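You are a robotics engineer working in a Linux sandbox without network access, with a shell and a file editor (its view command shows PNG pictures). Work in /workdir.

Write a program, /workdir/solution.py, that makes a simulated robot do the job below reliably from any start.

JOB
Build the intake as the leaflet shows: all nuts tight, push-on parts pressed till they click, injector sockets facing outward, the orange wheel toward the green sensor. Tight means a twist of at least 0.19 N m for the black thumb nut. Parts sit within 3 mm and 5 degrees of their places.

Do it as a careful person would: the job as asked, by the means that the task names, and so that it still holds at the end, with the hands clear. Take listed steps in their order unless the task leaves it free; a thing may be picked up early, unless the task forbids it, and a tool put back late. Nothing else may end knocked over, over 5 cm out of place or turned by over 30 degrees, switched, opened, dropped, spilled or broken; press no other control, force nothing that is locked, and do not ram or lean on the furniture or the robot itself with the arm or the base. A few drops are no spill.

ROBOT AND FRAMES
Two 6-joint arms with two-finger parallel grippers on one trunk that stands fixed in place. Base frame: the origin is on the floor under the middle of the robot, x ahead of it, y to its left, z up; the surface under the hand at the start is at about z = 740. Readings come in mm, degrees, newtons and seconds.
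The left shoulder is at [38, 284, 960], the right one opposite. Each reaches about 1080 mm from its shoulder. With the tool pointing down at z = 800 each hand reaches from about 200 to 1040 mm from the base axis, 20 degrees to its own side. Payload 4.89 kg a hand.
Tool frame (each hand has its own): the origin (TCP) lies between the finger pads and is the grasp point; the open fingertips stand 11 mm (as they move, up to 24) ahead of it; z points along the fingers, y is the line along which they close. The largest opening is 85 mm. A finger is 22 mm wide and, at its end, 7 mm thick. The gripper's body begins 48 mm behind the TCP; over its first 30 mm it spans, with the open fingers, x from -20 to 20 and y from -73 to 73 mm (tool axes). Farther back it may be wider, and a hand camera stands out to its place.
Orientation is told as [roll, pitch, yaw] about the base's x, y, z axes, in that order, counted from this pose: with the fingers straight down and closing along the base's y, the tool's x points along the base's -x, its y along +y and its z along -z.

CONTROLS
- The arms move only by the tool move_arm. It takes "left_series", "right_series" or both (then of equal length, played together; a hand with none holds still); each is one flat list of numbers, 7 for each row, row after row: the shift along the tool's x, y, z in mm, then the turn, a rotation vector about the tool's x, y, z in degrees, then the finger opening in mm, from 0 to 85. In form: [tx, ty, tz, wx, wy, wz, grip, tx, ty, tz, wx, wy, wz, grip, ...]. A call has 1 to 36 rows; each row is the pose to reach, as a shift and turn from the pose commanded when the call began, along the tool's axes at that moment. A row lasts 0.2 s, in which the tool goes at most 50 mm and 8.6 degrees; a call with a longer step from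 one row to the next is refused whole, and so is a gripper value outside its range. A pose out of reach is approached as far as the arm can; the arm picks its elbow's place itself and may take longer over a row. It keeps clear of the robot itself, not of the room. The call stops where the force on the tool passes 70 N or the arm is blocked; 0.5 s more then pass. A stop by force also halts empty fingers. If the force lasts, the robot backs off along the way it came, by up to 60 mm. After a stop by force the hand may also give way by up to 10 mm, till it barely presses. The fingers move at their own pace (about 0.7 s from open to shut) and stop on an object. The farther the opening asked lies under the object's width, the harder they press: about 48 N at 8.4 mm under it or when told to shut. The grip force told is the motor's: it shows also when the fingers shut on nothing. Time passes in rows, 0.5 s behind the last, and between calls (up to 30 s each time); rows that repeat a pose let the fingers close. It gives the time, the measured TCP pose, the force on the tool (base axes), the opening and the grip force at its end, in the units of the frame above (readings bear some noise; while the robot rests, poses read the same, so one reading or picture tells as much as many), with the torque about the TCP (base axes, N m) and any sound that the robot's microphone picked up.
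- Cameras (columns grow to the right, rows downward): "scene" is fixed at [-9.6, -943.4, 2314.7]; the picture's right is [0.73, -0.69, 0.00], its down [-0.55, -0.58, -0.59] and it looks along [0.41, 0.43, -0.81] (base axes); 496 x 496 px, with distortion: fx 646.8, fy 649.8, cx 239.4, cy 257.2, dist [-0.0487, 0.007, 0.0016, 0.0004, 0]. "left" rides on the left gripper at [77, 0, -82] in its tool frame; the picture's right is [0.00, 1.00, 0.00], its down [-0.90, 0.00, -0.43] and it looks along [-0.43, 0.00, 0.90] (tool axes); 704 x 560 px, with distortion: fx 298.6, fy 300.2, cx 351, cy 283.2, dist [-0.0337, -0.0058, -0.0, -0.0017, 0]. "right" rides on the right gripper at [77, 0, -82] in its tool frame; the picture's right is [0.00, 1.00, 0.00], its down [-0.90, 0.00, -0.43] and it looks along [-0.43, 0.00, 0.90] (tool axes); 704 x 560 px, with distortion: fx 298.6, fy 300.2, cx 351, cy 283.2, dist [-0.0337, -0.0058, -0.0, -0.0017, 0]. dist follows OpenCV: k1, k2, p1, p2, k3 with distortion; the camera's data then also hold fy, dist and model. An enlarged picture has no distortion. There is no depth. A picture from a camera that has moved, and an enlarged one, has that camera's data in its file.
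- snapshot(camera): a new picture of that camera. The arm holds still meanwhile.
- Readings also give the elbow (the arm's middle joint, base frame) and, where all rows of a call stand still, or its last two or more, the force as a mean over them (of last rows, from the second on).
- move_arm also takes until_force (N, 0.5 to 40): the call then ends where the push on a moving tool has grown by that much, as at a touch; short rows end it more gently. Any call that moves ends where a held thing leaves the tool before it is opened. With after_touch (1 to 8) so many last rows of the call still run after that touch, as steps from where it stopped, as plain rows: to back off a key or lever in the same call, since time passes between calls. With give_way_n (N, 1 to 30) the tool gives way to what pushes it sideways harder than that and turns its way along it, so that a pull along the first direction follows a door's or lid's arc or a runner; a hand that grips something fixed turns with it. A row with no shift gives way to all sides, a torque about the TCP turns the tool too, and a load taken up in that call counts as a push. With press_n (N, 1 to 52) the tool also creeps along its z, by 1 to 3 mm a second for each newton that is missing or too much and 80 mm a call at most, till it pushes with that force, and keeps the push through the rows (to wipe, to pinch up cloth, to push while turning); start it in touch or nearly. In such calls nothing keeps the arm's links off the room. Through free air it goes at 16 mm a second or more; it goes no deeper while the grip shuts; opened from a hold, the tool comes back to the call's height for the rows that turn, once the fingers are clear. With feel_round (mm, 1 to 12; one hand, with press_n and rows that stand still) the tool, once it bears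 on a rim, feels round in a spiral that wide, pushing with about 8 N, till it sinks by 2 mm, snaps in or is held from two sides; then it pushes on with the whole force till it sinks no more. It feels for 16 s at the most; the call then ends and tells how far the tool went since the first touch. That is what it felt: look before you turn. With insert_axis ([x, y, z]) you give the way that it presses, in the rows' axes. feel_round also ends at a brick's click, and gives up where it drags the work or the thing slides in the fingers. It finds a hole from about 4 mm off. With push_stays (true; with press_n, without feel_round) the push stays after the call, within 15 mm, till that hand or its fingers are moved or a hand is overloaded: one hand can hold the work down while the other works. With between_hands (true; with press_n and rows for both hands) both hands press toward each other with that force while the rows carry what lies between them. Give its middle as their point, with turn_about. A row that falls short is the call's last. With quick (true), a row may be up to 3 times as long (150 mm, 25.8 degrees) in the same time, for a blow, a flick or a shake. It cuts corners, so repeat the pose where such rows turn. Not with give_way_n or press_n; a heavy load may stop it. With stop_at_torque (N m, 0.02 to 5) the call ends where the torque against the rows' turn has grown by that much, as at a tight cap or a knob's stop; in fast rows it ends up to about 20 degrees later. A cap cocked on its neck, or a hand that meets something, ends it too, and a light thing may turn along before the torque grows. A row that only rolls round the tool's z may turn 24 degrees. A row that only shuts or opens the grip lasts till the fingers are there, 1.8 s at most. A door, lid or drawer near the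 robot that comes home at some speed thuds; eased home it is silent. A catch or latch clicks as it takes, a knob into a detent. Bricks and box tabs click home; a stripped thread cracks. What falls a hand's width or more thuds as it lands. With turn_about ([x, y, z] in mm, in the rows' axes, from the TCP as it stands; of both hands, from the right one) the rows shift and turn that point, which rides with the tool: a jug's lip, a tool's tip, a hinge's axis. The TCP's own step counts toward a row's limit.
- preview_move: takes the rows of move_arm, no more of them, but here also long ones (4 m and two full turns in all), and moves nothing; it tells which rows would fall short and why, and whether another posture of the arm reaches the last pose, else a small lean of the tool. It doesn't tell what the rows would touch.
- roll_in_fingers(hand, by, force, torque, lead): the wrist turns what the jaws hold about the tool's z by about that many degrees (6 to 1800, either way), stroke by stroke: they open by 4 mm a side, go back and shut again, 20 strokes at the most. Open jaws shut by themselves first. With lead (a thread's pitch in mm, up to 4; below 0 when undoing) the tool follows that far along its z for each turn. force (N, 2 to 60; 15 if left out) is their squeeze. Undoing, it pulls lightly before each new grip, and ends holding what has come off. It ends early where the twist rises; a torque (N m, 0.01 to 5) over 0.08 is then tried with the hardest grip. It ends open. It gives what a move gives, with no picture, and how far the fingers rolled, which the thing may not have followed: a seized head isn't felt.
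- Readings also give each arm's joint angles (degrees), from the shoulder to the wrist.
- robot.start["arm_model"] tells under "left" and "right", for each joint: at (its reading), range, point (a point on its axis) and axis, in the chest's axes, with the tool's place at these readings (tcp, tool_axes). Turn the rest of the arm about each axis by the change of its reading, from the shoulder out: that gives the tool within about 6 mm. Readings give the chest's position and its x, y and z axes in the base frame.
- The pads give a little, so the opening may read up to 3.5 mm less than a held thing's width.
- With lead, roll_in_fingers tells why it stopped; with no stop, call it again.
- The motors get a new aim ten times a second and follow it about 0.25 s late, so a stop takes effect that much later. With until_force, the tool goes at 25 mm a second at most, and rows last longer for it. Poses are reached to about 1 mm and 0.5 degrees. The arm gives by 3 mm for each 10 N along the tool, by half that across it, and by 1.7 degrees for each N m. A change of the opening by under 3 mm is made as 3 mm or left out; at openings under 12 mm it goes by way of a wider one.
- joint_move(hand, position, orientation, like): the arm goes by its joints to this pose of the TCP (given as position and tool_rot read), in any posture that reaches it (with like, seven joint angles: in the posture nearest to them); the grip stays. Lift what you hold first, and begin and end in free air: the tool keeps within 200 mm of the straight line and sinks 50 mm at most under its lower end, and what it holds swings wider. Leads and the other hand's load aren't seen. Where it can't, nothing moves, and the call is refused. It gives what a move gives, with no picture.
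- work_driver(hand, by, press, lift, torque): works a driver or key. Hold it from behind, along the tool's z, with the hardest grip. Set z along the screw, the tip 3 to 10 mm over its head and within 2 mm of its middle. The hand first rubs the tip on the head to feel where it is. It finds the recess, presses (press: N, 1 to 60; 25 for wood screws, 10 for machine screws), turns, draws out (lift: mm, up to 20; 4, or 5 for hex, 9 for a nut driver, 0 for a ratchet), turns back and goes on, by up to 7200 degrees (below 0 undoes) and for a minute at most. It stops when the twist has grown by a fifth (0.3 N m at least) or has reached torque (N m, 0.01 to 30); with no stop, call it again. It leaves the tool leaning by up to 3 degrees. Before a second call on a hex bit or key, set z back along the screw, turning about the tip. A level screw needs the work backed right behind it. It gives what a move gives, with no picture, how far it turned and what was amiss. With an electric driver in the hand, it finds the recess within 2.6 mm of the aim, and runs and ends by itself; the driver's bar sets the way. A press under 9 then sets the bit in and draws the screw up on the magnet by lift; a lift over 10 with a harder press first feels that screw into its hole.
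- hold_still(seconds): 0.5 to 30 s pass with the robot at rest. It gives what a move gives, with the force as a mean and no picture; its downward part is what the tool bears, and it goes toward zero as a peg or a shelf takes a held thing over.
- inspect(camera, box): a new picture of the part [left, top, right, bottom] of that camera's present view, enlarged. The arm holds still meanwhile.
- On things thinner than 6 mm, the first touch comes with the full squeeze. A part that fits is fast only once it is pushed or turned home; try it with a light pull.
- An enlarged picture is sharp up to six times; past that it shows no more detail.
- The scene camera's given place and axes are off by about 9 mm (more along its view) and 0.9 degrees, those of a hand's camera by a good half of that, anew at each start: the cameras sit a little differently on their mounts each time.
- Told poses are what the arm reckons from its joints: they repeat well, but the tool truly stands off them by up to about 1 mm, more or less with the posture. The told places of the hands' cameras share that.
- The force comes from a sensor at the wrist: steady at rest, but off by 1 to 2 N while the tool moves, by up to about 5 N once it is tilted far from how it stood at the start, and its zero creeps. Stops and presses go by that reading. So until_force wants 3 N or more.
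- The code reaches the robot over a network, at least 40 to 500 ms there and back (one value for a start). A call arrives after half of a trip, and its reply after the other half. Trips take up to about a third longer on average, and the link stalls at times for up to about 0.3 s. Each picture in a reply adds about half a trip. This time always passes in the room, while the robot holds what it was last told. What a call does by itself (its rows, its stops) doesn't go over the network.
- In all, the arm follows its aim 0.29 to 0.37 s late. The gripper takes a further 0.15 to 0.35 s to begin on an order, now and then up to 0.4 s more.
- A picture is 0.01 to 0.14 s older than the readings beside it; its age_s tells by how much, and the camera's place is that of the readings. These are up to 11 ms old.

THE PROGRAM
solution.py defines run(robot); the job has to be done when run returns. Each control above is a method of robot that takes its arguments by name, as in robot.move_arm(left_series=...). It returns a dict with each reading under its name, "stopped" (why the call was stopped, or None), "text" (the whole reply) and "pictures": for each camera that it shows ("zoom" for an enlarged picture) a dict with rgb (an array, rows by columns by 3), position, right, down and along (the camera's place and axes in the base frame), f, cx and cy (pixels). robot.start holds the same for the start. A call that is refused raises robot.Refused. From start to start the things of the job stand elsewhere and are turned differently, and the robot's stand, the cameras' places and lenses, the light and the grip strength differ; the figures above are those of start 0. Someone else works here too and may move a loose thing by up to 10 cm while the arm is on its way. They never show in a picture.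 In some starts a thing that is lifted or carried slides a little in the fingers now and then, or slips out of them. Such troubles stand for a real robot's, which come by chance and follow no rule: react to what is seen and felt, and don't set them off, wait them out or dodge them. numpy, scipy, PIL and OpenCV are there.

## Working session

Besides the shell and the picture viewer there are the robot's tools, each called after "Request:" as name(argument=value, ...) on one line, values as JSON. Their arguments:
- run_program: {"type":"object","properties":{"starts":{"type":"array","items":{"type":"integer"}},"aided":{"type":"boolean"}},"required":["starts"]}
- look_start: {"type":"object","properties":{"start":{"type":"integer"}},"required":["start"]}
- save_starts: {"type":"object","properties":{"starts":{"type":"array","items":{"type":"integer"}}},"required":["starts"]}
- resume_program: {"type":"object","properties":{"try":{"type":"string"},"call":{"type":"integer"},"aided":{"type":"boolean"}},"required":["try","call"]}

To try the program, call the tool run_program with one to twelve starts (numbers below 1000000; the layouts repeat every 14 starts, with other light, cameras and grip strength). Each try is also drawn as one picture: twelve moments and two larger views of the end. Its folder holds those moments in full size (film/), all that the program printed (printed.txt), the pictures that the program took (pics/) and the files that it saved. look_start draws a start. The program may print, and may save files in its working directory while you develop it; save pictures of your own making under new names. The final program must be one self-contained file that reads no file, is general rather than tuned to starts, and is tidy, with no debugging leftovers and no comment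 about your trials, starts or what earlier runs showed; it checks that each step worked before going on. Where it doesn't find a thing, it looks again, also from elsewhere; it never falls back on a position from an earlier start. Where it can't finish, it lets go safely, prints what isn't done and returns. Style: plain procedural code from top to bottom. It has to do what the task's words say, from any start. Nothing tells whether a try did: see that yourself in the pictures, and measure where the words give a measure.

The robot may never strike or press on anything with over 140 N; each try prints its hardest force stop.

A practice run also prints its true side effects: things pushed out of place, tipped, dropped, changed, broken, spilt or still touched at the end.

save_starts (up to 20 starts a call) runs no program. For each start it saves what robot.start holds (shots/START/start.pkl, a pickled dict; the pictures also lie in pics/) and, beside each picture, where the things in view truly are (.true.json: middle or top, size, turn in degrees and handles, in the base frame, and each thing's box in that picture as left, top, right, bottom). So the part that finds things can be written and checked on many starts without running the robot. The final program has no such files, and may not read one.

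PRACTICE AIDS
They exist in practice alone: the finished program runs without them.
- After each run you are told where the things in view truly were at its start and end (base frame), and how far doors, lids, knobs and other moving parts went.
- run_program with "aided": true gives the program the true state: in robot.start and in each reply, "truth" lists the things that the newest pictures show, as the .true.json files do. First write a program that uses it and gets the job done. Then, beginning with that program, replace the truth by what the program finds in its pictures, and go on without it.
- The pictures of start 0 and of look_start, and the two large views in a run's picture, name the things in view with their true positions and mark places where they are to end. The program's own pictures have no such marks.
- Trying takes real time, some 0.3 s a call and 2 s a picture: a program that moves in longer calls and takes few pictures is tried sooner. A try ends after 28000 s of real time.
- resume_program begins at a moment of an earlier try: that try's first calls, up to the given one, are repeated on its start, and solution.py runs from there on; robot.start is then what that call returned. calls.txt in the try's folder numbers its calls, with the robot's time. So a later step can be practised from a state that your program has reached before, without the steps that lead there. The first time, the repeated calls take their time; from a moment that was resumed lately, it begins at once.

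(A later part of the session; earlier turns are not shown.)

```bash
cd /workdir && cat src/00_header.py src/30_arm.py src/55_looking.py
```

```text
"""Build the intake as its leaflet shows.

The hand cameras find each part by its colours and measure it by its edges. A planner chooses the
hand and the hold, if need be by way of the other hand or the table. Each part is lined up with its
seat by sight, pressed or screwed home by force, and looked at again once it is let go.
Lengths are in mm and angles in degrees; a pose is a 4 x 4 matrix.
"""
import functools
import itertools

import cv2
import numpy as np
from scipy.spatial.transform import Rotation

TABLE = 740.0

# ---------------------------------------------------------------- the arms

world = {}
DOWN = np.diag([-1.0, 1, -1])
JOINT_LOW, JOINT_HIGH = np.array([[-160, -90, 8, -58, 15, -170], [160, 105, 156, 265, 165, 170]])
BALL_RADII = np.array([65, 65, 60, 50, 50, 55, 55, 55, 55, 35, 70, 45])


class Trouble(Exception):
    """A step did not work."""


def dot(a, b):
    return (a * b).sum(-1)


def swung(ahead, pitch):
    return ahead * np.sin(pitch)[..., None] + Z * np.cos(pitch)[..., None]


def joints_for(hand, T):
    """The joint angles for tool poses; the elbow reads zero where a pose is out of reach."""
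    side, x, z = hand['side'], T[..., :3, 0], T[..., :3, 2]
    wrist = T[..., :3, 3] - 242 * z - hand['shoulder']
    pan = np.arctan2(wrist[..., 1], wrist[..., 0]) + side * np.arcsin(134 / norm(wrist[..., :2], axis=-1).clip(134))
    ahead = np.stack([np.cos(pan), np.sin(pan), 0 * pan], -1)
    across = np.cross(Z, ahead)
    link = unit(np.cross(z, across))
    out, up = dot(wrist - 100 * link, ahead), (wrist - 100 * link)[..., 2]
    elbow = np.arccos(np.clip((out ** 2 + up ** 2 - 425 ** 2 - 392 ** 2) / (2 * 425 * 392), -1, 1))
    lift = np.arctan2(out, up) - np.arctan2(392 * np.sin(elbow), 425 + 392 * np.cos(elbow))
    return np.degrees(np.stack([-side * pan, lift, elbow, lift + elbow + np.arctan2(link[..., 2], dot(link, ahead)),
                                np.arccos(np.clip(-side * dot(z, across), -1, 1)),
                                np.arctan2(side * dot(x, np.cross(z, link)), -dot(x, link))], -1))


def arm_at(hand, joints):
    """The tool poses for joint angles, and the centres of the balls that stand for the arm."""
    side, (pan, lift, elbow, bend, swing, roll) = hand['side'], np.radians(np.moveaxis(joints, -1, 0))
    ahead = np.stack([np.cos(pan), -side * np.sin(pan), 0 * pan], -1)
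    inward = -side * np.cross(Z, ahead)
    knee = hand['shoulder'] + 425 * swung(ahead, lift)
    forearm, link = 392 * swung(ahead, lift + elbow), swung(ahead, lift + elbow - bend + np.pi / 2)
    wrist = knee + forearm + 134 * inward + 100 * link
    z = side * np.cross(link, inward) * np.sin(swing)[..., None] + inward * np.cos(swing)[..., None]
    x = side * np.cross(z, link) * np.sin(roll)[..., None] - link * np.cos(roll)[..., None]
    balls = [(hand['shoulder'] + knee) / 2 + 138 * inward, knee + 138 * inward, knee, knee + 0.4 * forearm,
             knee + 0.7 * forearm, knee + forearm, wrist - 100 * link, wrist, wrist + 100 * z,
             wrist + 148 * z + 83 * x, wrist + 180 * z, wrist + 235 * z]
    return pose(wrist + 242 * z, np.stack([x, np.cross(z, x), z], -1)), np.stack(balls, -2)


def in_range(joints, slack=0):
    return ((joints > JOINT_LOW - slack) & (joints < JOINT_HIGH + slack)).all(-1)


def arm_balls(hand, T):
    return arm_at(hand, joints_for(hand, T))[1]


def arm_gap(a, b, count=len(BALL_RADII)):
    """The least distance between two arms, by their first `count` balls."""
    gaps = norm(a[..., :, None, :] - b[..., None, :, :], axis=-1) - BALL_RADII[:, None] - BALL_RADII
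    gaps[..., count:, count:] = np.inf
    return gaps.min((-1, -2))


def shoulder_gap(hand, balls):
    """The least distance between an arm and the housing of the other shoulder."""
    return (norm(balls - [50, -350 * hand['side'], 960], axis=-1) - BALL_RADII).min(-1) - 175


def other(hand):
    return next(h for h in world['hands'] if h is not hand)


def take_readings(reply):
    world['clicks'] += 'snap' in (reply.get('heard') or '')
    for hand in world['hands']:
        name = hand['name']
        axes = Rotation.from_euler('xyz', reply[name + '_tool_rot'], degrees=True).as_matrix() @ DOWN
        hand.update(tool=pose(reply[name + '_position'], axes), opening=reply[name + '_gripper_width'],
                    squeeze=reply[name + '_grip_force'],
                    force=np.array(reply.get(name + '_mean force') or reply[name + '_contact_force']))
    return reply


def has_lost(hand):
    return hand['held'] is not None and (hand['opening'] < hand['width'] - 8 or hand['squeeze'] < 5)


def between(A, B, shares):
    shares = np.asarray(shares)[..., None]
    return pose(A[:3, 3] + shares * (B - A)[:3, 3], A[:3, :3] @ rot(shares * rotvec(inv(A) @ B)))


def line(A, B, step=30):
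    """Rows along the straight way from one pose to another."""
    count = int(max(norm((B - A)[:3, 3]) / step, norm(rotvec(inv(A) @ B)) / 7)) + 1
    return between(A, B, np.arange(1, count + 1) / count)


def joint_way(hand, A, B, step):
    """Rows along which all joints turn evenly from one pose to another."""
    poses = arm_at(hand, np.linspace(joints_for(hand, A), joints_for(hand, B), 400))[0]
    steps = inv(poses[:-1]) @ poses[1:]
    rows = np.cumsum(np.maximum(norm(steps[:, :3, 3], axis=1) / step, norm(rotvec(steps), axis=1) / 7))
    return np.concatenate([poses[np.searchsorted(rows, np.arange(1, rows[-1]))], [B]])


def send(hand, poses, **options):
    """Play poses as rows. Gives the reason if the robot stopped on the way."""
    for start in range(0, len(poses), 24):
        batch = np.array(poses[start:start + 24])
        steps = inv(hand['aim']) @ batch
        rows = np.c_[steps[:, :3, 3], rotvec(steps), np.full(len(steps), hand['grip'])]
        reply = take_readings(world['robot'].move_arm(**{hand['name'] + '_series': rows.ravel().tolist()}, **options))
        hand['aim'] = hand['tool'] if reply['stopped'] else batch[-1]
        if has_lost(hand):
            raise Trouble(f'the {hand["held"]["kind"]} slipped out')
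        if reply['stopped']:
            return reply['stopped']
    return None


def glide(hand, poses):
    """Move through free air, and bring the reckoned aim in line with the readings."""
    length = norm((poses[-1] - hand['aim'])[:3, 3]) + 3 * norm(rotvec(inv(hand['aim']) @ poses[-1]))
    stopped = send(hand, [*poses, poses[-1]])
    miss = norm((hand['tool'] - poses[-1])[:3, 3])
    hand['aim'] = between(hand['aim'], hand['tool'], min(1, 0.35 + length / 200 + (miss > 3)))
    if miss > 15 and not stopped:
        hand['unreached'].append(poses[-1])
    if miss > 15 or stopped:
        raise Trouble(f'the {hand["name"]} arm did not get through: {stopped}')


def move_straight(hand, T, step=20):
    try:
        glide(hand, line(hand['aim'], T, step))
    except Trouble as trouble:
        if 'left the tool' not in str(trouble):
            raise
        glide(hand, line(hand['aim'], T, step))


def feel_to(hand, T, force):
    """Move slowly towards a pose. Tells whether the hand touched something on the way."""
    return send(hand, line(hand['aim'], T, 4), until_force=force) is not None


def feel_down(hand, T, force):
    """Move slowly towards a pose till a touch holds the hand up. Gives the way that is left."""
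    left = np.inf
    while feel_to(hand, T, force):
        before, left = left, norm((hand['tool'] - T)[:3, 3])
        if left < 2 or left > before - 1.5:
            return left
    return 0


def set_grip(hand, opening):
    if abs(opening - hand['grip']) > 0.5:
        hand['grip'] = float(np.clip(opening, 0, 85))
        send(hand, [hand['aim']] * 5)
# ---------------------------------------------------------------- looking around

def travel(hand, goal):
    rows = plan_way(hand, goal)
    if rows is None:
        raise Trouble(f'the {hand["name"]} arm has no free way')
    glide(hand, rows)


def park(hand):
    goal = pose([440, 560 * hand['side'], TABLE + 330], DOWN)
    if norm((goal - hand['aim'])[:3, 3]) > 20:
        travel(hand, goal)


def take_view(hand, point=None, radius=0):
    """A picture from a hand's camera: all of it, or enlarged round a point."""
    if point is None:
        picture = world['robot'].snapshot(camera=hand['name'])['pictures'][hand['name']]
    else:
        lens, (x, y, z) = hand['lens'], apply(inv(hand['tool'] @ hand['mount']), point)
        size = np.array(lens['rgb'].shape[1::-1])
        half = size / size[1] * np.clip(lens['f'] * radius / max(z, 1), size[1] / 12, size[1] / 2)
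        middle = np.clip(lens['f'] * np.array([x, y]) / max(z, 1) + [lens['cx'], lens['cy']], half, size - half)
        box = [int(v) for v in (*(middle - half), *(middle + half))]
        picture = world['robot'].inspect(camera=hand['name'], box=box)['pictures']['zoom']
    view, second = make_view(picture, hand), other(hand)
    view['grippers'] = [(gripper_pieces(round(min(85, hand['opening']))), view['tool']),
                        (gripper_pieces(round(min(85, second['opening']))) + WRIST_PIECES, second['tool'])]
    return view


def calibrate(hand):
    """Find the camera's true place on the hand, at a narrow and at a wide opening of the fingers."""
    for _ in range(3):
        hand['mount'], qualities = CAMERA, []
        for opening, give, count in ((20, 4.5, 20000), (85, 0.4, 0)):
            set_grip(hand, opening)
            view = take_view(hand, apply(hand['tool'], 5 * Z), 50)
            hand['mount'], quality = camera_mount(dict(view, grippers=[]), min(85, hand['opening']), give, count)
            qualities.append(quality)
        if min(qualities) > 0.62:
            break
        move_straight(hand, shifted(hand['aim'], 40 * X))


def go_and_see(hands, points, distance, near=None, earlier=()):
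    """Bring a camera to where it has the points in plain sight, and give its hand.

    If it can, it stays `near` a tool pose, or looks from another side than the `earlier` views did.
    """
    middle = points.mean(0)
    turns = pairs(np.concatenate([[np.eye(4)], pairs(spins(45), turn([[20, 0, 0], [35, 0, 0]]))]), spins(30) @ pose(R=DOWN))
    rays = apply(CAMERA, distance * unit([[0, 0, 1], [0, -0.4, 1]]))
    poses = pose(middle) @ pairs(turns, pose(-rays))
    sights = (poses @ CAMERA)[:, :3, 3] - middle
    cost = 3 + ((angle(sights, Z) - 55 * bool(earlier)) / 25) ** 2 + (lean(poses) / 30) ** 2
    for view in earlier:
        cost += 10 * (angle(sights, view['camera'][:3, 3] - middle) < 45)
    if near is not None:
        close = np.array([shifted(near @ pose(-back * Z), up * Z) for back in (55, 85) for up in (10, 40)])
        cost = np.r_[np.arange(4) / 4, cost + norm(rotvec(inv(near) @ poses), axis=1) / 60]
        poses = np.concatenate([close, poses])
    heights, tall = (widened(height_map(others()), margin) for margin in (12, ARM_MARGIN))
    choices = []
    for hand in hands:
        costs = cost + stance_cost(hand, poses, 0)
        free = [i for i in np.argsort(costs)[:150] if costs[i] < np.inf and arm_is_clear(hand, poses[i], tall)
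                and clear_of(heights, apply(poses[i], hand_points(round(hand['grip']))), 8).all()]
        for i in free[:25]:
            eye = (poses[i] @ CAMERA)[:3, 3]
            covered = np.any([hidden(model(t['kind'])['solids'], apply(inv(t['pose']), points), apply(inv(t['pose']), eye))
                              for t in others() if norm(centre_of(t) - middle) > 8] + [points[:, 2] < 0], axis=0)
            choices.append((costs[i] + 15 * covered.mean(), hand, poses[i]))
    for _, hand, T in sorted(choices, key=lambda choice: choice[0])[:8]:
        park(other(hand))
        rows = plan_way(hand, T)
        if rows:
            glide(hand, rows)
            return hand
    return None


def overview():
    """Pictures of the whole table from above."""
    views = []
    for hand in world['hands']:
        park(other(hand))
        set_grip(hand, 85)
        for x, y in ((520, 130), (780, 130), (800, 480), (520, 480)):
            travel(hand, pose([x, y * hand['side'], TABLE + 310], DOWN))
            views.append(take_view(hand))
    return views


def views_of(places, distance=230):
    views = []
    for place in places:
        hand = go_and_see(world['hands'], place + np.array([[0, -40, 0], [0, 0, 0], [0, 40, 0]]), distance)
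        views += [take_view(hand)] if hand else []
    return views


def missing(kind):
    return KIT[kind] - sum(thing['kind'] == kind for thing in world['things'])


def add_things(kinds, views, rests=slice(None)):
    """Search the views for the things of these kinds that are still missing."""
    for kind in filter(missing, kinds):
        for merit, _, T in search(kind, views, others(), model(kind)['rests'][rests], 3 * missing(kind) + 2):
            if missing(kind) and merit > LEAST_MERIT.get(kind, 0.8) and overlap(kind, T, others()) < 5:
                if not any(same_pose(kind, T, t['pose'], 16, 181) for t in world['things'] if t['kind'] == kind):
                    world['things'].append(dict(kind=kind, pose=T, loose=kind != 'base', tries=0))


def thing_of(kind):
    return next((thing for thing in world['things'] if thing['kind'] == kind), None)


def survey():
    """Find the table and all that lies on it; what the base hides is seen from behind it."""
    views = overview()
    world['table'] = find_table(views)
    add_things(list(KIT)[:5], views, slice(1))
    base = thing_of('base')
    if not base:
        raise Trouble('the base is not to be seen')
    views += views_of(apply(base['pose'], [[65, y, 5] for y in (140, 0, -140)]))
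    base['pose'] = fit_resting('base', base['pose'], nearest_views(views, 'base', base['pose'], 4), others(base), 3)[0]
    leaflet = thing_of('leaflet')
    if leaflet:
        leaflet['pose'] = fit_leaflet(leaflet['pose'], views)
    for kind in KIT:
        add_things([kind], views, slice({'injector': 6, 'grey sensor': 2}.get(kind, 1)))
    add_things(KIT, views)
    for kind in filter(missing, KIT):
        check_doubtful(kind, search(kind, views, others(), model(kind)['rests'], 5))


def check_doubtful(kind, found):
    """Have a close look at what might be a missing thing."""
    for merit, _, T in found[:4]:
        if missing(kind) and merit > 0.4:
            thing = dict(kind=kind, pose=T, loose=True, tries=0)
            world['things'].append(thing)
            if not examine(thing):
                remove(thing)


def look_round(lost, reach, sides):
    """Look from several sides round the place where a thing was last, on the table and on other things."""
    kind, place, views = lost['kind'], np.r_[centre_of(lost)[:2], TABLE + 20], []
    wanted, distance = missing(kind), 160 + 0.6 * reach + 1.2 * model(kind)['radius']
    for _ in range(sides):
        hand = go_and_see(world['hands'], place + 60 * np.array([X, Y, -X, -Y]), distance, earlier=views)
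        if hand:
            set_grip(hand, 85)
            views.append(take_view(hand))
    add_things([kind], views)
    if missing(kind) == wanted and views:
        found = best_first(search_near(lost, views, others(), reach + 20) + search_perched(lost, views, others(), reach))
        check_doubtful(kind, [item for k, item in enumerate(found)
                              if not any(same_pose(kind, item[2], T, 20, 181) for _, _, T in found[:k])])


def look_for(kind):
    """Search again for a missing thing: where it was last, all over the table, then closer and from other sides."""
    (x0, y0), (_, y1) = world['table']
    wanted, in_vain = missing(kind), world['searches in vain'].get(kind, 0)
    if kind in world['lost']:
        look_round(world['lost'][kind], 130 + 60 * in_vain, 2 + in_vain)
    for x in (None, x0 + 480, x0 + 290, x0 + 100):
        if missing(kind) == wanted:
            views = views_of([np.array([x, y, TABLE]) for y in np.linspace(y0 + 150, y1 - 150, 5)], 280) if x else overview()
            add_things([kind], views)
    world['searches in vain'][kind] = in_vain + 1 if missing(kind) == wanted else 0


def look_for_missing():
    for kind in KIT:
        while missing(kind) and world['searches in vain'].get(kind, 0) < 3:
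            look_for(kind)


def remove(thing):
    world['things'] = [t for t in world['things'] if t is not thing]


def lose(thing):
    remove(thing)
    world['lost'][thing['kind']] = thing


def is_gone(thing, view):
    """Whether a view shows clearly that a thing is no longer at its place on the table."""
    image = unexplained(view, others(thing))
    seen = np.mean(lookup(view, image, apply(thing['pose'], model(thing['kind'])['spots'])) != UNSEEN)
    poses = shifted(thing['pose'], np.array(list(itertools.product((-3, 0, 3), (-3, 0, 3), (0,)))))
    return (seen > 0.8 and norm(centre_of(thing) - view['camera'][:3, 3]) < 380
            and colour_scores(thing['kind'], poses, [view], [image]).max() < 0.05)


def note_changes(view, skipped=None):
    """Follow the loose things that have been moved."""
    for thing in others(skipped):
        if thing['loose'] and thing['kind'] != 'leaflet' and is_gone(thing, view):
            found = search_near(thing, [view], others(thing), 130)
            if found and found[0][0] > LEAST_MERIT.get(thing['kind'], 0.8):
                thing['pose'] = found[0][2]
            else:
                lose(thing)


def examine(thing, leg=None):
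    """Go and measure a loose thing from close by, from more sides while in doubt. Tells whether it was found."""
    kind, m, views, looks = thing['kind'], model(thing['kind']), [], 0
    hand, near = (leg['hand'], thing['pose'] @ leg['hold']) if leg else (None, None)
    for _ in range(6):
        before, target = centre_of(thing), (apply(thing['pose'], m['spots'][:30]), 150 + m['radius'] / 2, near, views)
        hand = hand and go_and_see([hand], *target) or go_and_see(world['hands'], *target)
        if not hand:
            break
        wide, near, looks = take_view(hand), None, looks + 1
        note_changes(wide, thing)
        known, perched = others(thing), not at_rest(kind, thing['pose'])
        views += [take_view(hand, before, m['radius'] + 22), wide][:1 + (perched or m['radius'] > 60)]
        found = search_near(thing, views, known, 18)
        if perched or not found or found[0][1] < GOOD_FIT:
            moved = [item for item in search_near(thing, [wide], known, 130)
                     if not same_pose(kind, item[2], thing['pose'], 20, 181)]
            found = best_first(found + moved + (search_perched(thing, views, known, 25) if perched or looks > 1 else []))
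        if found and found[0][0] > LEAST_MERIT.get(kind, 0.8):
            merit, quality, thing['pose'] = found[0]
            rival = max([0] + [other_merit for other_merit, _, T in found if not same_pose(kind, T, thing['pose'], 5, 20)])
            perched = not at_rest(kind, thing['pose'])
            if norm(centre_of(thing) - before) > 20:
                views, looks = [wide] * perched, 0
            elif quality > GOOD_FIT and merit > rival + 0.15 and looks > perched or looks >= 3:
                thing['pose'] = (fit_perched if perched else fit_resting)(kind, thing['pose'], views, known, 1)[0]
                return True
        elif looks >= 2:
            break
    return False
```

```bash
cd /workdir && cat src/60_handling.py
```

```text
# ---------------------------------------------------------------- handling the parts

# The push-on parts: the height of their top, and the opening at which the fingertips bear on it.
PUSH_ON = {'injector': (52, 0), 'grey sensor': (25, 0), 'green sensor': (26, 0), 'restrictor': (62, 30),
           'throttle': (36.2, 30), 'filter': (54, 24)}
# Parts may touch from this height over their seats on, and are jammed if they stay higher than that.
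ENTRY, JAMMED = 12, 3.3
NUT_TORQUE, OVER_NUT = 0.3, 32
NUDGES = [(0, 0), (0, 0), (1.2, 0), (-1.2, 0), (0, 1.2), (0, -1.2), (2.4, 0), (-2.4, 0)]


def held_pose(hand):
    return hand['tool'] @ hand['hold']


def grasp(hand, thing, T, width):
    """Come down on a part with the open fingers and shut them on it; gently on the soft filter."""
    start, soft = hand['aim'], thing['kind'] == 'filter'
    if feel_down(hand, T, 8) < 2:
        opening, error = hand['grip'], inv(hand['tool']) @ T
        set_grip(hand, width - 9 if soft else 0)
        felt = np.clip(width - 1, hand['opening'], hand['opening'] + 4 * soft)
        if abs(felt + 1 - width) < 4 and hand['squeeze'] > 8:
            hold = pose(error[:3, 3] * [1, 0, 1], rot(rotvec(error) * Y)) @ inv(T) @ thing['pose']
            hand.update(held=thing, hold=hold, width=felt, warned=False)
            thing['hand'] = hand['name']
            return
        set_grip(hand, opening)
    move_straight(hand, start)
    raise Trouble(f'the fingers missed the {thing["kind"]}')


def come_over(thing, leg):
    """Bring the open fingers over a part, and have a last look at it."""
    hand, m = leg['hand'], model(thing['kind'])
    park(other(hand))
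    set_grip(hand, leg['width'] + 2 * leg['pick_room'][0])
    travel(hand, backed_off(thing['pose'] @ leg['hold'], 22))
    view = take_view(hand, centre_of(thing), m['radius'] + 15)
    found, quality = fit_edges(m, thing['pose'], [view], (2, 2, 0.1, 0.05, 0.05, 0.5), others(thing), count=900)
    if quality > 0.35:
        thing['pose'] = found
    elif thing['tries'] < 4 and len(visible_edges(m, thing['pose'], view, others(thing))) > 50:
        raise Trouble(f'the {thing["kind"]} is no longer at its place')


def pick_up(thing, leg):
    T = thing['pose'] @ leg['hold']
    grasp(leg['hand'], thing, T, leg['width'])
    move_straight(leg['hand'], backed_off(T, 25), 12)


def let_go(hand, gap):
    """Open the fingers and lift them off the part."""
    thing, hand['held'] = hand['held'], None
    thing.update(pose=held_pose(hand), hand=None)
    set_grip(hand, hand['width'] + 1 + 2 * gap)
    move_straight(hand, backed_off(hand['aim'], 28), 12)


def look_at_held(hand):
    """Measure how the part lies in the fingers; it may have slid or swung between the pads. Gives the picture."""
    kind = hand['held']['kind']
    view = take_view(hand, apply(held_pose(hand), model(kind)['centre'] * 0.6), model(kind)['radius'] + 18)
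    pivot = apply(inv(hand['hold']), (fingertip(hand['width']) - 5) * Z)
    T, quality = fit_likely(kind, view['tool'] @ hand['hold'], view, (0.6, 0.25, 0.6, 0.3, 1), (1.5, 0.3, 5, 0.5, 7),
                            axes=view['tool'][:3, :3], centre=pivot)
    if quality > 0.25:
        hand['hold'] = inv(view['tool']) @ T
    return view


def put_down(hand, goal, gap):
    """Set the held part on the table. After a touch at the wrong height it is tried once more, elsewhere."""
    thing = hand['held']
    travel(hand, shifted(goal, 45 * Z) @ inv(hand['hold']))
    note_changes(take_view(hand))
    look_at_held(hand)
    T = goal @ inv(hand['hold'])
    move_straight(hand, shifted(T, 40 * Z))
    if abs(feel_down(hand, shifted(T, -8 * Z), 4) - 8) > 5 and not hand['warned']:
        hand['warned'] = True
        world['bad spots'].append(goal[:3, 3])
        move_straight(hand, shifted(T, 45 * Z), 12)
        raise Trouble('the table was not felt where it should be')
    let_go(hand, gap)
    thing.update(pose=on_the_table(thing['kind'], thing['pose']), stops=[goal, *thing.get('stops', [])[:3]])


def drag(thing):
    """Press the shut fingertips on a part that no hold suits, and drag it to a better place."""
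    plan = plan_drag(thing)
    if plan:
        hand, T, way = plan
        park(other(hand))
        set_grip(hand, 0)
        travel(hand, shifted(T, 20 * Z))
        if feel_to(hand, shifted(T, -4 * Z), 4):
            pressed = shifted(hand['aim'], -2 * Z)
            send(hand, [pressed, *line(pressed, shifted(pressed, way), 5)])
            thing['pose'] = shifted(thing['pose'], way)
        move_straight(hand, shifted(hand['aim'], 25 * Z), 12)


def hand_over(giver, leg):
    """Pass the held part to the other hand."""
    taker, thing = leg['hand'], giver['held']
    m = model(thing['kind'])
    place = meeting(giver, inv(giver['hold']), leg['hold'])
    if place is None:
        raise Trouble('the hands cannot meet')
    travel(giver, place @ inv(giver['hold']))
    look_at_held(giver)
    set_grip(taker, leg['width'] + 11)
    travel(taker, held_pose(giver) @ leg['hold'] @ pose(-110 * Z))
    move_straight(taker, held_pose(giver) @ leg['hold'] @ pose(-38 * Z))
    view = take_view(taker, apply(held_pose(giver), m['centre']), m['radius'] + 15)
    thing['pose'] = fit_edges(m, held_pose(giver), [view], (1.2, 1.2, 0.8, 1, 1, 3), (), taker['tool'][:3, :3], 3000)[0]
    T = thing['pose'] @ leg['hold']
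    try:
        move_straight(taker, T @ pose(-30 * Z))
        grasp(taker, thing, T, leg['width'])
    except Trouble:
        move_straight(taker, T @ pose(-110 * Z))
        raise
    giver['held'] = None
    set_grip(giver, giver['width'] + 10)
    move_straight(giver, giver['aim'] @ pose(-110 * Z))
    park(giver)


def line_up(hand, support, place, first):
    """Bring the held part over its place on the support, by sight. Gives the seat's pose as this arm finds it."""
    thing, seat = hand['held'], support['pose'] @ place
    m, above = dict(model(support['kind']), centre=place[:3, 3]), (ENTRY + 7) * Z
    for again in range(3):
        T = shifted(seat, above) @ inv(hand['hold'])
        if not in_range(joints_for(hand, T)) or lean(T) > 35:
            raise Trouble(f'the {thing["kind"]} has swung too far in the fingers')
        (travel if first and not again else move_straight)(hand, T)
        views = [look_at_held(hand), take_view(hand)]
        known = others(support) + [dict(thing, pose=views[0]['tool'] @ hand['hold'])]
        found, quality = fit_edges(m, support['pose'], views[::-1], (0.7, 0.7, 0.35, 0.3, 0.3, 0.3), known, count=300)
        seat = (found if quality > 0.2 else support['pose']) @ place
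        if quality > GOOD_FIT:
            support['pose'] = between(support['pose'], found, 0.3)
        if same_pose(thing['kind'], shifted(seat, above), held_pose(hand), 3, 3):
            break
    return seat


def press(hand, home, force, give=2.5, jammed=JAMMED):
    """Push the tool down to `home`, yielding sideways, till it clicks, jams, slides or bears the force."""
    move_straight(hand, shifted(home, (ENTRY + 2) * Z))
    rest, world['clicks'] = hand['force'], 0
    feel_to(hand, shifted(home, -2 * Z), 4)
    for _ in range(40):
        push, height = hand['force'] - rest, (hand['tool'] - home)[2, 3]
        if world['clicks'] or height < -give or push[2] > (force if height < jammed else min(force, 22)):
            break
        step = np.r_[np.clip(0.13 * push[:2], -1, 1), -2.5 if push[2] < 20 else -1.6]
        if send(hand, [shifted(hand['aim'], step)] * 2):
            break
    send(hand, line(hand['aim'], shifted(hand['tool'], -0.5 * Z), 6))


def nearest_hold(hand, thing, seat, choice, most_lean):
    """Of some holds on a seated part, the one that the hand can take most upright and with little turning; None if none."""
    options = [dict(hand=hand, hold=G, width=width, cost=cost + lean(G) / 3 + norm(rotvec(inv(hand['aim']) @ seat @ G)) / 30)
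               for G, width, cost in choice if lean(G) < most_lean]
    leg = carry(options, seat[None], room_maps(height_map(others(thing))), most_lean)
    return leg and leg['hold']


def press_on_top(hand, thing, seat):
    """Press a part that the fingers could not push home with the fingertips from above."""
    height, opening = PUSH_ON[thing['kind']]
    poses = pinch(height, opening, ANY_SPIN, (0, -7.5, 7.5, -15, 15), (0,))[0][0]
    hold = nearest_hold(hand, thing, seat, [(G, opening, 0) for G in poses], 17)
    if hold is not None:
        home = seat @ hold
        move_straight(hand, shifted(home if (hand['aim'] - home)[2, 3] > 10 else hand['aim'], 25 * Z))
        set_grip(hand, opening)
        press(hand, home, 60, 9, 2 * JAMMED)
        move_straight(hand, shifted(hand['aim'], 22 * Z), 12)
        set_grip(hand, hand['width'] + 10)


def about_nut(hand, T, degrees):
    """A tool pose turned clockwise about the axis of the held nut."""
    axis = pose((T @ hand['hold'])[:3, 3])
    return axis @ turn(np.multiply.outer(degrees, -Z)) @ inv(axis) @ T


def start_thread(hand, home):
    """Set the nut on its stud and give it a first turn under a light push. Tells whether it then holds."""
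    angles, over = np.arange(5, 171, 5), shifted(home, ENTRY * Z)
    back, ahead = (5 * np.cumprod(in_range(joints_for(hand, about_nut(hand, over, way * angles)))).sum() for way in (-1, 1))
    back = np.clip(110 - ahead, 0, back)
    move_straight(hand, about_nut(hand, over, -back))
    feel_to(hand, shifted(about_nut(hand, home, -back), -2 * Z), 4)
    angles = np.linspace(0, back + ahead, 23)
    send(hand, shifted(about_nut(hand, hand['aim'], angles), -np.outer(1.5 + angles / 360, Z)))
    turned = hand['aim']
    caught = feel_to(hand, shifted(turned, 7 * Z), 7)
    if caught:
        send(hand, line(hand['aim'], shifted(turned, 1.5 * Z)))
    return caught


def roll_tight(hand):
    """Roll the nut between the fingers till the twist stops it, and lift them off. Tells whether it came tight."""
    for _ in range(5):
        reply = take_readings(world['robot'].roll_in_fingers(hand=hand['name'], by=1080, lead=1.0, torque=NUT_TORQUE))
        hand.update(aim=hand['tool'], grip=hand['opening'])
        if reply['stopped']:
            break
    set_grip(hand, max(hand['grip'], OVER_NUT))
    move_straight(hand, shifted(hand['aim'], 28 * Z), 12)
    return 'torque asked' in (reply['stopped'] or '')


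def tighten(hand, thing, seat):
    """Stand the hand squarely over a nut that is on its stud, and run it down. The strokes need a bent elbow."""
    set_grip(hand, OVER_NUT)
    for least_elbow in (16, 20, 0, 0):
        thing['pose'] = pose(thing['pose'][:3, 3], seat[:3, :3])
        low = shifted(thing['pose'], (seat - thing['pose'])[2, 3] * Z)
        bent = joints_for(hand, low @ holds('nut')[0])[:, 2] > least_elbow
        hold = nearest_hold(hand, thing, low, itertools.compress(zip(*holds('nut')), bent), 8)
        if hold is not None:
            move_straight(hand, thing['pose'] @ hold, 8)
            if roll_tight(hand):
                thing['pose'] = seat
                return
            view = take_view(hand, centre_of(thing), 35)
            narrow, wide = (0.5, 0.5, 1.5, 0.5, 0.5), (1, 1, 3, 2, 2)
            thing['pose'], quality = fit_likely('nut', thing['pose'], view, narrow, wide, others(thing))
            if quality < 0.4:
                break
    raise Trouble('the nut did not come tight')


def insert(hand, support, place, gap):
    """Put the held part in its place and press it home, or start a nut on its stud. Gives the seat's pose."""
    thing = hand['held']
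    kind = thing['kind']
    for attempt, nudge in enumerate(NUDGES):
        seat = line_up(hand, support, place, attempt == 0)
        home = seat @ inv(hand['hold'])
        home = shifted(home, home[:3, :2] @ nudge * [1, 1, 0])
        if kind == 'nut':
            if start_thread(hand, home):
                hand['held'] = None
                thing.update(pose=held_pose(hand), hand=None)
                return seat
        else:
            press(hand, home, 42 if kind in PUSH_ON else 14)
            if kind in PUSH_ON and not world['clicks']:
                look_at_held(hand)
            if world['clicks'] or (held_pose(hand) - seat)[2, 3] < JAMMED:
                let_go(hand, gap)
                if kind in PUSH_ON and not world['clicks']:
                    press_on_top(hand, thing, seat)
                    if not world['clicks']:
                        raise Trouble(f'the {kind} did not click')
                return seat
        move_straight(hand, shifted(hand['aim'], 12 * Z), 4)
    raise Trouble(f'the {kind} does not go in')


def is_seated(thing, seat, hand=None):
    """Look whether a part sits in its place, first from where the given hand is; from other sides too if it seems not to."""
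    kind, m, views = thing['kind'], model(thing['kind']), []
    for eye in (hand, None, None):
        eye = eye or go_and_see(world['hands'], apply(seat, m['spots'][:30]), 150 + m['radius'] / 2, earlier=views)
        if not eye:
            break
        views.append(take_view(eye, apply(seat, m['centre']), m['radius'] + 18))
        found, quality = fit_likely(kind, seat, views[-1], (0.5, 0.5, 0.7, 0.5, 0.5), (0.7, 0.7, 3, 2, 2), others(thing))
        if quality > 0.4:
            thing['pose'] = found
            if same_pose(kind, found, seat, 3.3, 4.5):
                thing['pose'] = shifted(found, (seat - found)[2, 3] * Z) if kind == 'cover' else seat
                return True
    return False


def lay_aside(hand):
    """Put the held part down at a free spot, as it rests or else as it hangs in the upright hand."""
    kind, heights = hand['held']['kind'], height_map(others())
    maps = room_maps(heights)
    hanging = pose(R=DOWN) @ hand['hold']
    lowest = min(apply(hanging, model(kind)['corners'])[:, 2].min(), -fingertip(hand['width']) - 3)
    fallback = [with_room(kind, pose(spot - lowest * Z) @ spins(30) @ hanging, maps[0]) for spot, _ in free_spots(heights, 6)]
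    for goals in itertools.chain(resting_goals(kind, heights), fallback):
        T = goals @ inv(hand['hold'])
        cost = stance_cost(hand, T) + np.where(lean(T) < 63, lean(T) / 30, np.inf)
        for i in np.argsort(cost)[:4]:
            if cost[i] < np.inf and room_at(hand, T[i], hand['width'], maps):
                return put_down(hand, goals[i], 5)
    raise Trouble(f'there is no room for the {kind}')


def recover():
    """After trouble: give up parts that have slipped out, and put down those still held."""
    for hand in world['hands']:
        hand['aim'] = hand['tool']
        if has_lost(hand):
            thing, hand['held'] = hand['held'], None
            thing.update(pose=held_pose(hand), hand=None)
            lose(thing)
            set_grip(hand, 40)
    for hand in world['hands']:
        if hand['held']:
            park(other(hand))
            lay_aside(hand)
```

```bash
cd /workdir && cat src/70_job.py src/45_finding.py
```

```text
# ---------------------------------------------------------------- the job

# The leaflet's steps: the part, the thing that carries it, and its place there.
STEPS = ([('injector', 'base', (BOSS_X, y, 16)) for y in ROW] + [('rail', 'base', (BOSS_X, 0, 60))]
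         + [('nut', 'base', (x, y, 87)) for x, y in RAIL_STUDS]
         + [(colour + ' trumpet', 'base', (0, y, 38.5)) for colour, y in zip(('silver', 'blue', 'blue', 'silver'), ROW)]
         + [('cover', 'base', (0, 0, 62))] + [('nut', 'base', (x, y, 66)) for x, y in COVER_STUDS]
         + [('grey sensor', 'cover', (0, 82, 45)), ('green sensor', 'cover', (0, -82, 45)),
            ('restrictor', 'cover', (0, 0, 48)), ('throttle', 'cover', (0, 0, 100.3)), ('filter', 'cover', (0, 0, 126.6))])
# The lids, and the parts that they go over.
BENEATH = {'rail': ['injector'], 'cover': ['blue trumpet', 'silver trumpet']}


def route_for(thing, seats, rough=False):
    """The first leg of a part's route: by the usual holds unless told otherwise, with the hand as upright as can be."""
    upright, leaning = (1, 8) if thing['kind'] == 'nut' else (17, 32)
    ways = [(leaning, True)] * rough + [(upright, False), (leaning, False), (leaning, True)]
    return next(filter(None, (plan_route(thing, seats, *way) for way in ways)), None)


def choose(kind, seats):
    """A loose part of a kind, and the first leg of its route if there is one. One that lies on other things goes first."""
    choices = []
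    for thing in world['things']:
        if thing['kind'] == kind and thing['loose']:
            leg = route_for(thing, seats)
            cost = leg['cost'] + 10 * (not leg['last']) if leg else 100
            choices.append((cost + 5 * thing['tries'] + 50 * at_rest(kind, thing['pose']), thing, leg))
    if not choices:
        raise Trouble(f'no {kind} is to be seen')
    return min(choices, key=lambda choice: choice[0])[1:]


def move_aside(thing):
    """Lay a part at a free spot by whatever hold there is. Tells whether there was one."""
    kind, P, maps = thing['kind'], thing['pose'], room_maps(height_map(others(thing)))
    leg = cheapest(pick for hand in world['hands'] for choice in (holds(kind), rough_holds(hand, kind, P))
                   for pick in picks(hand, choice, P, maps))
    if leg:
        come_over(thing, leg)
        pick_up(thing, leg)
        lay_aside(leg['hand'])
    return bool(leg)


def work_free(thing):
    """Help a part that has no route: lay it aside, or take away a loose part that hems it in, or drag it."""
    if thing['tries'] % 2 or not move_aside(thing):
        neighbours = [t for t in others(thing) if t['loose'] and t['kind'] in PINCHES
                      and norm(apply(t['pose'], model(t['kind'])['spots']) - centre_of(thing), axis=1).min() < 70]
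        if not any(examine(t) and move_aside(t) for t in neighbours):
            drag(thing)


def fetch(kind, seats):
    """Take a part in hand in a way that suits its seat, but leave a nut that is on its stud already.

    Gives the part and the leg that leads to the seat.
    """
    thing, leg = choose(kind, seats)
    thing['tries'] += 1
    for stop in range(5):
        if leg:
            set_grip(leg['hand'], leg['width'] + 2 * leg['pick_room'][0])
        if not examine(thing, leg):
            lose(thing)
            raise Trouble(f'the {kind} is not where it seemed to be')
        leg = route_for(thing, seats, rough=stop == 0 and thing['tries'] % 3 == 0)
        if not leg:
            if thing['tries'] > 1:
                work_free(thing)
            break
        come_over(thing, leg)
        if kind == 'nut' and same_pose(kind, thing['pose'], shifted(seats[0], 4 * Z), 7, 10):
            return thing, dict(leg, goal=seats[0])
        pick_up(thing, leg)
        if 'second' in leg:
            hand_over(leg['hand'], leg['second'])
        if leg['last']:
            return thing, leg.get('second', leg)
        put_down(leg['hand'], leg['goal'], leg['room'][0])
        leg = route_for(thing, seats)
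    raise Trouble(f'the {kind} cannot be taken from where it lies')


def do_step(kind, carrier, at):
    support = thing_of(carrier)
    seats = support['pose'] @ pose(at) @ symmetries(kind)
    thing, leg = fetch(kind, seats)
    hand, seat = leg['hand'], leg['goal']
    if hand['held']:
        seat = insert(hand, support, inv(support['pose']) @ seat, leg['room'][0])
    if kind == 'nut':
        tighten(hand, thing, seat)
    if not is_seated(thing, seat, hand):
        raise Trouble(f'the {kind} does not sit right')
    thing.update(loose=False, step=(kind, carrier, at))


def check_beneath(lid):
    """Look whether the parts that a lid will hide still sit in their places. If it lies on them, it is taken off first."""
    if at_rest(lid['kind'], lid['pose']) or examine(lid) and move_aside(lid):
        for thing in others():
            if thing['kind'] in BENEATH[lid['kind']] and not thing['loose'] and thing['tries'] < 4:
                if not is_seated(thing, thing['pose']):
                    thing.update(loose=True, step=None)


def steps_left():
    return [step for step in STEPS if not any(thing.get('step') == step for thing in world['things'])]


def do_next_step():
    look_for_missing()
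    part = thing_of(steps_left()[0][0])
    if part and part['kind'] in BENEATH and (world['lost'] or part['tries']):
        check_beneath(part)
    do_step(*steps_left()[0])


def keep_trying(action, *arguments):
    """Do something, starting afresh after trouble. Tells whether it got done."""
    for _ in range(12):
        try:
            recover()
            action(*arguments)
            return True
        except (Trouble, world['robot'].Refused, ValueError, IndexError) as trouble:
            print('Trouble:', trouble)
    return False


def get_ready():
    for hand in world['hands']:
        calibrate(hand)
    survey()


def clear_hands():
    for hand in world['hands']:
        park(hand)


def set_up(robot):
    world.update({'robot': robot, 'things': [], 'lost': {}, 'searches in vain': {}, 'bad spots': [], 'clicks': 0,
                  'wood': np.log([200, 165, 115], dtype=np.float32)})
    world['hands'] = [dict(name=name, side=side, shoulder=np.array([60, 420 * side, 960]), mount=CAMERA, held=None, grip=85,
                           unreached=[], lens=robot.start['pictures'][name]) for name, side in (('left', 1), ('right', -1))]
    take_readings(robot.start)
    for hand in world['hands']:
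        hand.update({'aim': hand['tool'], 'told mount': inv(hand['tool']) @ told_camera(hand['lens'])})


def run(robot):
    cv2.setNumThreads(1)
    set_up(robot)
    if keep_trying(get_ready):
        for _ in range(2 * len(STEPS)):
            if not steps_left() or not keep_trying(do_next_step):
                break
    keep_trying(clear_hands)
    print('Not done: ' + ', '.join(step[0] for step in steps_left()) if steps_left() else 'The intake is built.')
# ---------------------------------------------------------------- finding the things

KIT = {'base': 1, 'leaflet': 1, 'cover': 1, 'holder': 1, 'rail': 1, 'blue trumpet': 2, 'filter': 1, 'injector': 4,
       'green sensor': 1, 'restrictor': 1, 'throttle': 1, 'silver trumpet': 2, 'grey sensor': 1, 'nut': 4}
LEAST_MERIT = {'base': 0.75, 'leaflet': 0.6, 'cover': 0.6, 'injector': 0.55, 'throttle': 0.7, 'filter': 0.7}
GOOD_FIT = 0.5


def find_table(views):
    """The lowest and highest x and y of the table top, as far as the views show it."""
    grid = np.stack(np.meshgrid(np.arange(250, 1400, 5.0), np.arange(-1100, 1100, 5.0), TABLE, indexing='ij'), -1)[:, :, 0]
    seen = np.array([lookup(view, shades(view), grid) for view in views])
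    wood = ((seen == 0).sum(0) > 0.3 * (seen != UNSEEN).sum(0)).astype(np.uint8)
    labels = cv2.connectedComponents(cv2.morphologyEx(wood, cv2.MORPH_OPEN, np.ones((5, 5))))[1]
    top = grid[(labels > 0) & (np.bincount(labels.ravel())[labels] > 1500)][:, :2]
    return np.percentile(top, [0.2, 99.8], axis=0)


def on_table(points, margin=0):
    low, high = world['table']
    return ((points[..., :2] > low + margin) & (points[..., :2] < high - margin)).all(-1)


def others(thing=None):
    """The things that are not in a hand, but for one."""
    return [t for t in world['things'] if t is not thing and not t.get('hand')]


def centre_of(thing):
    return apply(thing['pose'], model(thing['kind'])['centre'])


def overlap(kind, T, known):
    """How deep a thing at this pose would stand in the known things. The hollow cover has room for the trumpets."""
    m = model(kind)
    points, centre = apply(T, m['spots']), apply(T, m['centre'])
    near = [t for t in known if norm(centre_of(t) - centre) < m['radius'] + model(t['kind'])['radius']
            and not (kind == 'cover' and 'trumpet' in t['kind'])]
    return max([depth_in(model(t['kind'])['solids'], apply(inv(t['pose']), points)).max() for t in near], default=-1)


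def nearest_views(views, kind, T, count):
    """The views that show the most of a thing."""
    points = apply(T, model(kind)['spots'])
    detail = [np.mean(lookup(view, shades(view), points) != UNSEEN) * view['f'] / norm(view['camera'][:3, 3] - T[:3, 3])
              for view in views]
    return [views[i] for i in np.argsort(detail)[::-1][:count] if detail[i] > 0.05]


def on_the_table(kind, T):
    return shifted(T, (TABLE - apply(T, model(kind)['corners'])[:, 2].min()) * Z)


def at_rest(kind, T):
    """Whether a pose is one in which a thing can rest on the bare table."""
    m = model(kind)
    ups = m['rests'][:, 2, :3]
    off = abs(angle(ups, Z) - angle(T[2, :3], Z)) if kind in ROUND else angle(ups, T[2, :3])
    return off.min() < 12 and abs(apply(T, m['corners'])[:, 2].min() - TABLE) < 1


def fit_resting(kind, T, views, known, shift):
    """Fit a thing that rests on the table and lies within about twice `shift` of a pose."""
    m, tilt = model(kind), 0.05 if abs(T[2, 2]) > 0.999 else 3 if kind == 'injector' else 0.7
    for size in (shift, max(1, shift / 4)):
        give = size, size, 0.1, tilt, tilt, min(8, 100 * size / m['radius'])
        T, quality = fit_edges(m, on_the_table(kind, T), views, give, known, count=600, tolerance=max(0.5, size / 4))
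    return on_the_table(kind, T), quality


def fit_perched(kind, T, views, known, shift):
    """Fit a thing that may be tilted any way, at any height."""
    m = model(kind)
    for size in np.maximum(0.7, shift * np.array([1.6, 0.7, 0.3])):
        give = [size] * 3 + [min(12, 120 * size / m['radius'])] * 3
        T, quality = fit_edges(m, T, views, give, known, count=2500, tolerance=max(0.5, size / 2.5))
    return T, quality


def fit_leaflet(T, views):
    """Shift and turn the leaflet till the rim of its front divides the paper from the wood."""
    slope = np.linspace(0, 1, 12)[:, None] * [152, 0, 263]
    rim = np.vstack([np.linspace(-213, 213, 24)[:, None] * Y, slope + 213 * Y, slope - 213 * Y])
    outward = np.repeat([-X, Y, -Y], [24, 12, 12], axis=0)
    for size in (90, 40, 15, 5):
        moves = np.random.default_rng(0).uniform(-size, size, (600, 3))
        poses = T @ pose(moves * [0.4, 1, 0], rot(moves[:, 2:] / 7 * Z))
        T = poses[np.argmax(sum(np.sign(gap) * BARE[lookup(view, shades(view), apply(poses, rim + gap * size * outward))].sum(1)
                                for view in views for gap in (-0.5, -0.15, 0.15, 0.5)))]
    return T


def ranked(kind, guesses, views, images, known, perched=False):
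    """Fit guessed poses by their edges. Gives (merit, share of edges matched, pose) for each, the likeliest first."""
    found = []
    for T in guesses:
        best = nearest_views(views, kind, T, 3)
        if best:
            T, quality = (fit_perched if perched else fit_resting)(kind, T, best, known, 2 + model(kind)['radius'] / 35)
            depth = np.clip(overlap(kind, T, known) - 3, 0, 10)
            doubt = depth / 40 + max(0, GOOD_FIT - quality) if perched else depth / 10
            if not any(t['kind'] == kind and same_pose(kind, T, t['pose'], 12, 181) for t in known):
                found.append((colour_scores(kind, T[None], views, images)[0] + quality - doubt, quality, T))
    return best_first(found)


def best_first(found):
    return sorted(found, key=lambda item: -item[0])


def search(kind, views, known, rests, count):
    """Where things of a kind may lie on the table."""
    images = [unexplained(view, known) for view in views]
    guesses = colour_search(kind, views, images, on_table, rests, count, 3)
    return ranked(kind, [T for score, T in guesses if score > 0.25], views, images, known)


def search_near(thing, views, known, reach):
    """How a thing may lie on the table close to where it was, trying each way in which it can rest."""
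    kind, centre = thing['kind'], centre_of(thing)
    images = [unexplained(view, known) for view in views]
    guesses = []
    for rest in model(kind)['rests']:
        count = 1 if kind in ROUND and abs(rest[2, 2]) > 0.99 else 7 if kind == 'nut' else 3
        guesses += colour_search(kind, views, images, lambda p: norm((p - centre)[:, :2], axis=1) < reach, [rest], count, count)
    least = max([0.25] + [score - 0.22 for score, _ in guesses])
    guesses = [thing['pose']] * int(at_rest(kind, thing['pose'])) + [T for score, T in guesses if score > least]
    return ranked(kind, guesses, views, images, known)


def settled(kind, places, turns, heights):
    """The poses in which a thing, so turned and with its centre over these places, touches what lies below."""
    m = model(kind)
    poses = pose(places * [1, 1, 0], turns) @ pose(-m['centre'])
    points = apply(poses, np.vstack([m['spots'], m['tips']]))
    return shifted(poses, (np.maximum(height_at(heights, points), TABLE) - points[..., 2]).max(1)[:, None] * Z)


def search_steps(kind):
    """The length and the angle by which the steps of a search are measured."""
    radius = model(kind)['radius']
    return min(radius, 45), min(25, 1800 / radius)


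def best_apart(kind, poses, scores, count, per_place):
    """The poses that score best among those that differ clearly."""
    kept, scores, (size, swing) = [], scores.copy(), search_steps(kind)
    while len(kept) < count and scores.max() > -1:
        kept.append(poses[scores.argmax()])
        crowded = same_pose(kind, np.array(kept), kept[-1], size, 181).sum() >= per_place
        scores[same_pose(kind, poses, kept[-1], *((size, 181) if crowded else (size / 3, 1.2 * swing)))] = -1
    return np.array(kept)


def search_perched(thing, views, known, reach):
    """How a thing may lie close to where it was if it is tilted, or lies on other things.

    The wide cover is only sought near upright; it has the base's own colours, so it is told by its edges as well.
    """
    kind, m, random = thing['kind'], model(thing['kind']), np.random.default_rng()
    heights, images = height_map(t for t in known if t['kind'] != 'leaflet'), [discounted(view, known) for view in views]
    outlines = [(visible_edges(m, thing['pose'], view, ()), view) for view in views if kind == 'cover']
    size, swing = search_steps(kind)
    count, margin = int(np.clip(2000 * (reach / size) ** 2, 9000, 36000)), 5 + m['radius'] / 10
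    places = centre_of(thing) + random.uniform(-reach, reach, (count, 3))
    turns = rot(random.normal(0, 14, (count, 3))) @ thing['pose'][:3, :3]
    if kind != 'cover':
        resting = rot(random.uniform(0, 360, (count, 1)) * Z) @ random.choice(m['rests'], count)[:, :3, :3]
        turns = random.choice(np.concatenate([turns[::2], resting, Rotation.random(count).as_matrix()]), count)
    kept = np.concatenate([settled(kind, places[i], turns[i], heights) for i in np.array_split(range(count), 10)])
    poses, within_touch = kept[:0], widened(heights, margin)
    for spread in (1, 0.8, 0.6, 0.45, 0.3, 0.2, 0.1, 0):
        poses = np.concatenate([kept, poses])
        scores = colour_scores(kind, poses, views, images)
        for edges, view in outlines:
            if len(edges) > 50:
                scores += 2 * edge_scores(edges[::1 + len(edges) // 150], poses, view, 2 + 2 * spread) / len(views)
        kept = best_apart(kind, poses, scores, *((80, 20) if spread else (12, 6)))
        poses = np.repeat(kept, 40, axis=0)
        centres, moves = (poses @ np.r_[m['centre'], 1])[:, :3], random.normal(0, spread, (2, len(poses), 3))
        poses = pose(centres + moves[0] * size / 4, rot(swing * moves[1])) @ pose(-centres) @ poses
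        points = apply(poses, np.vstack([m['spots'], m['tips']]))
        poses = poses[~clear_of(within_touch, points, margin).all(1) & (points[..., 2].min(1) > TABLE - 3)]
    return ranked(kind, [thing['pose'], *kept], views, images, known, perched=True)
```

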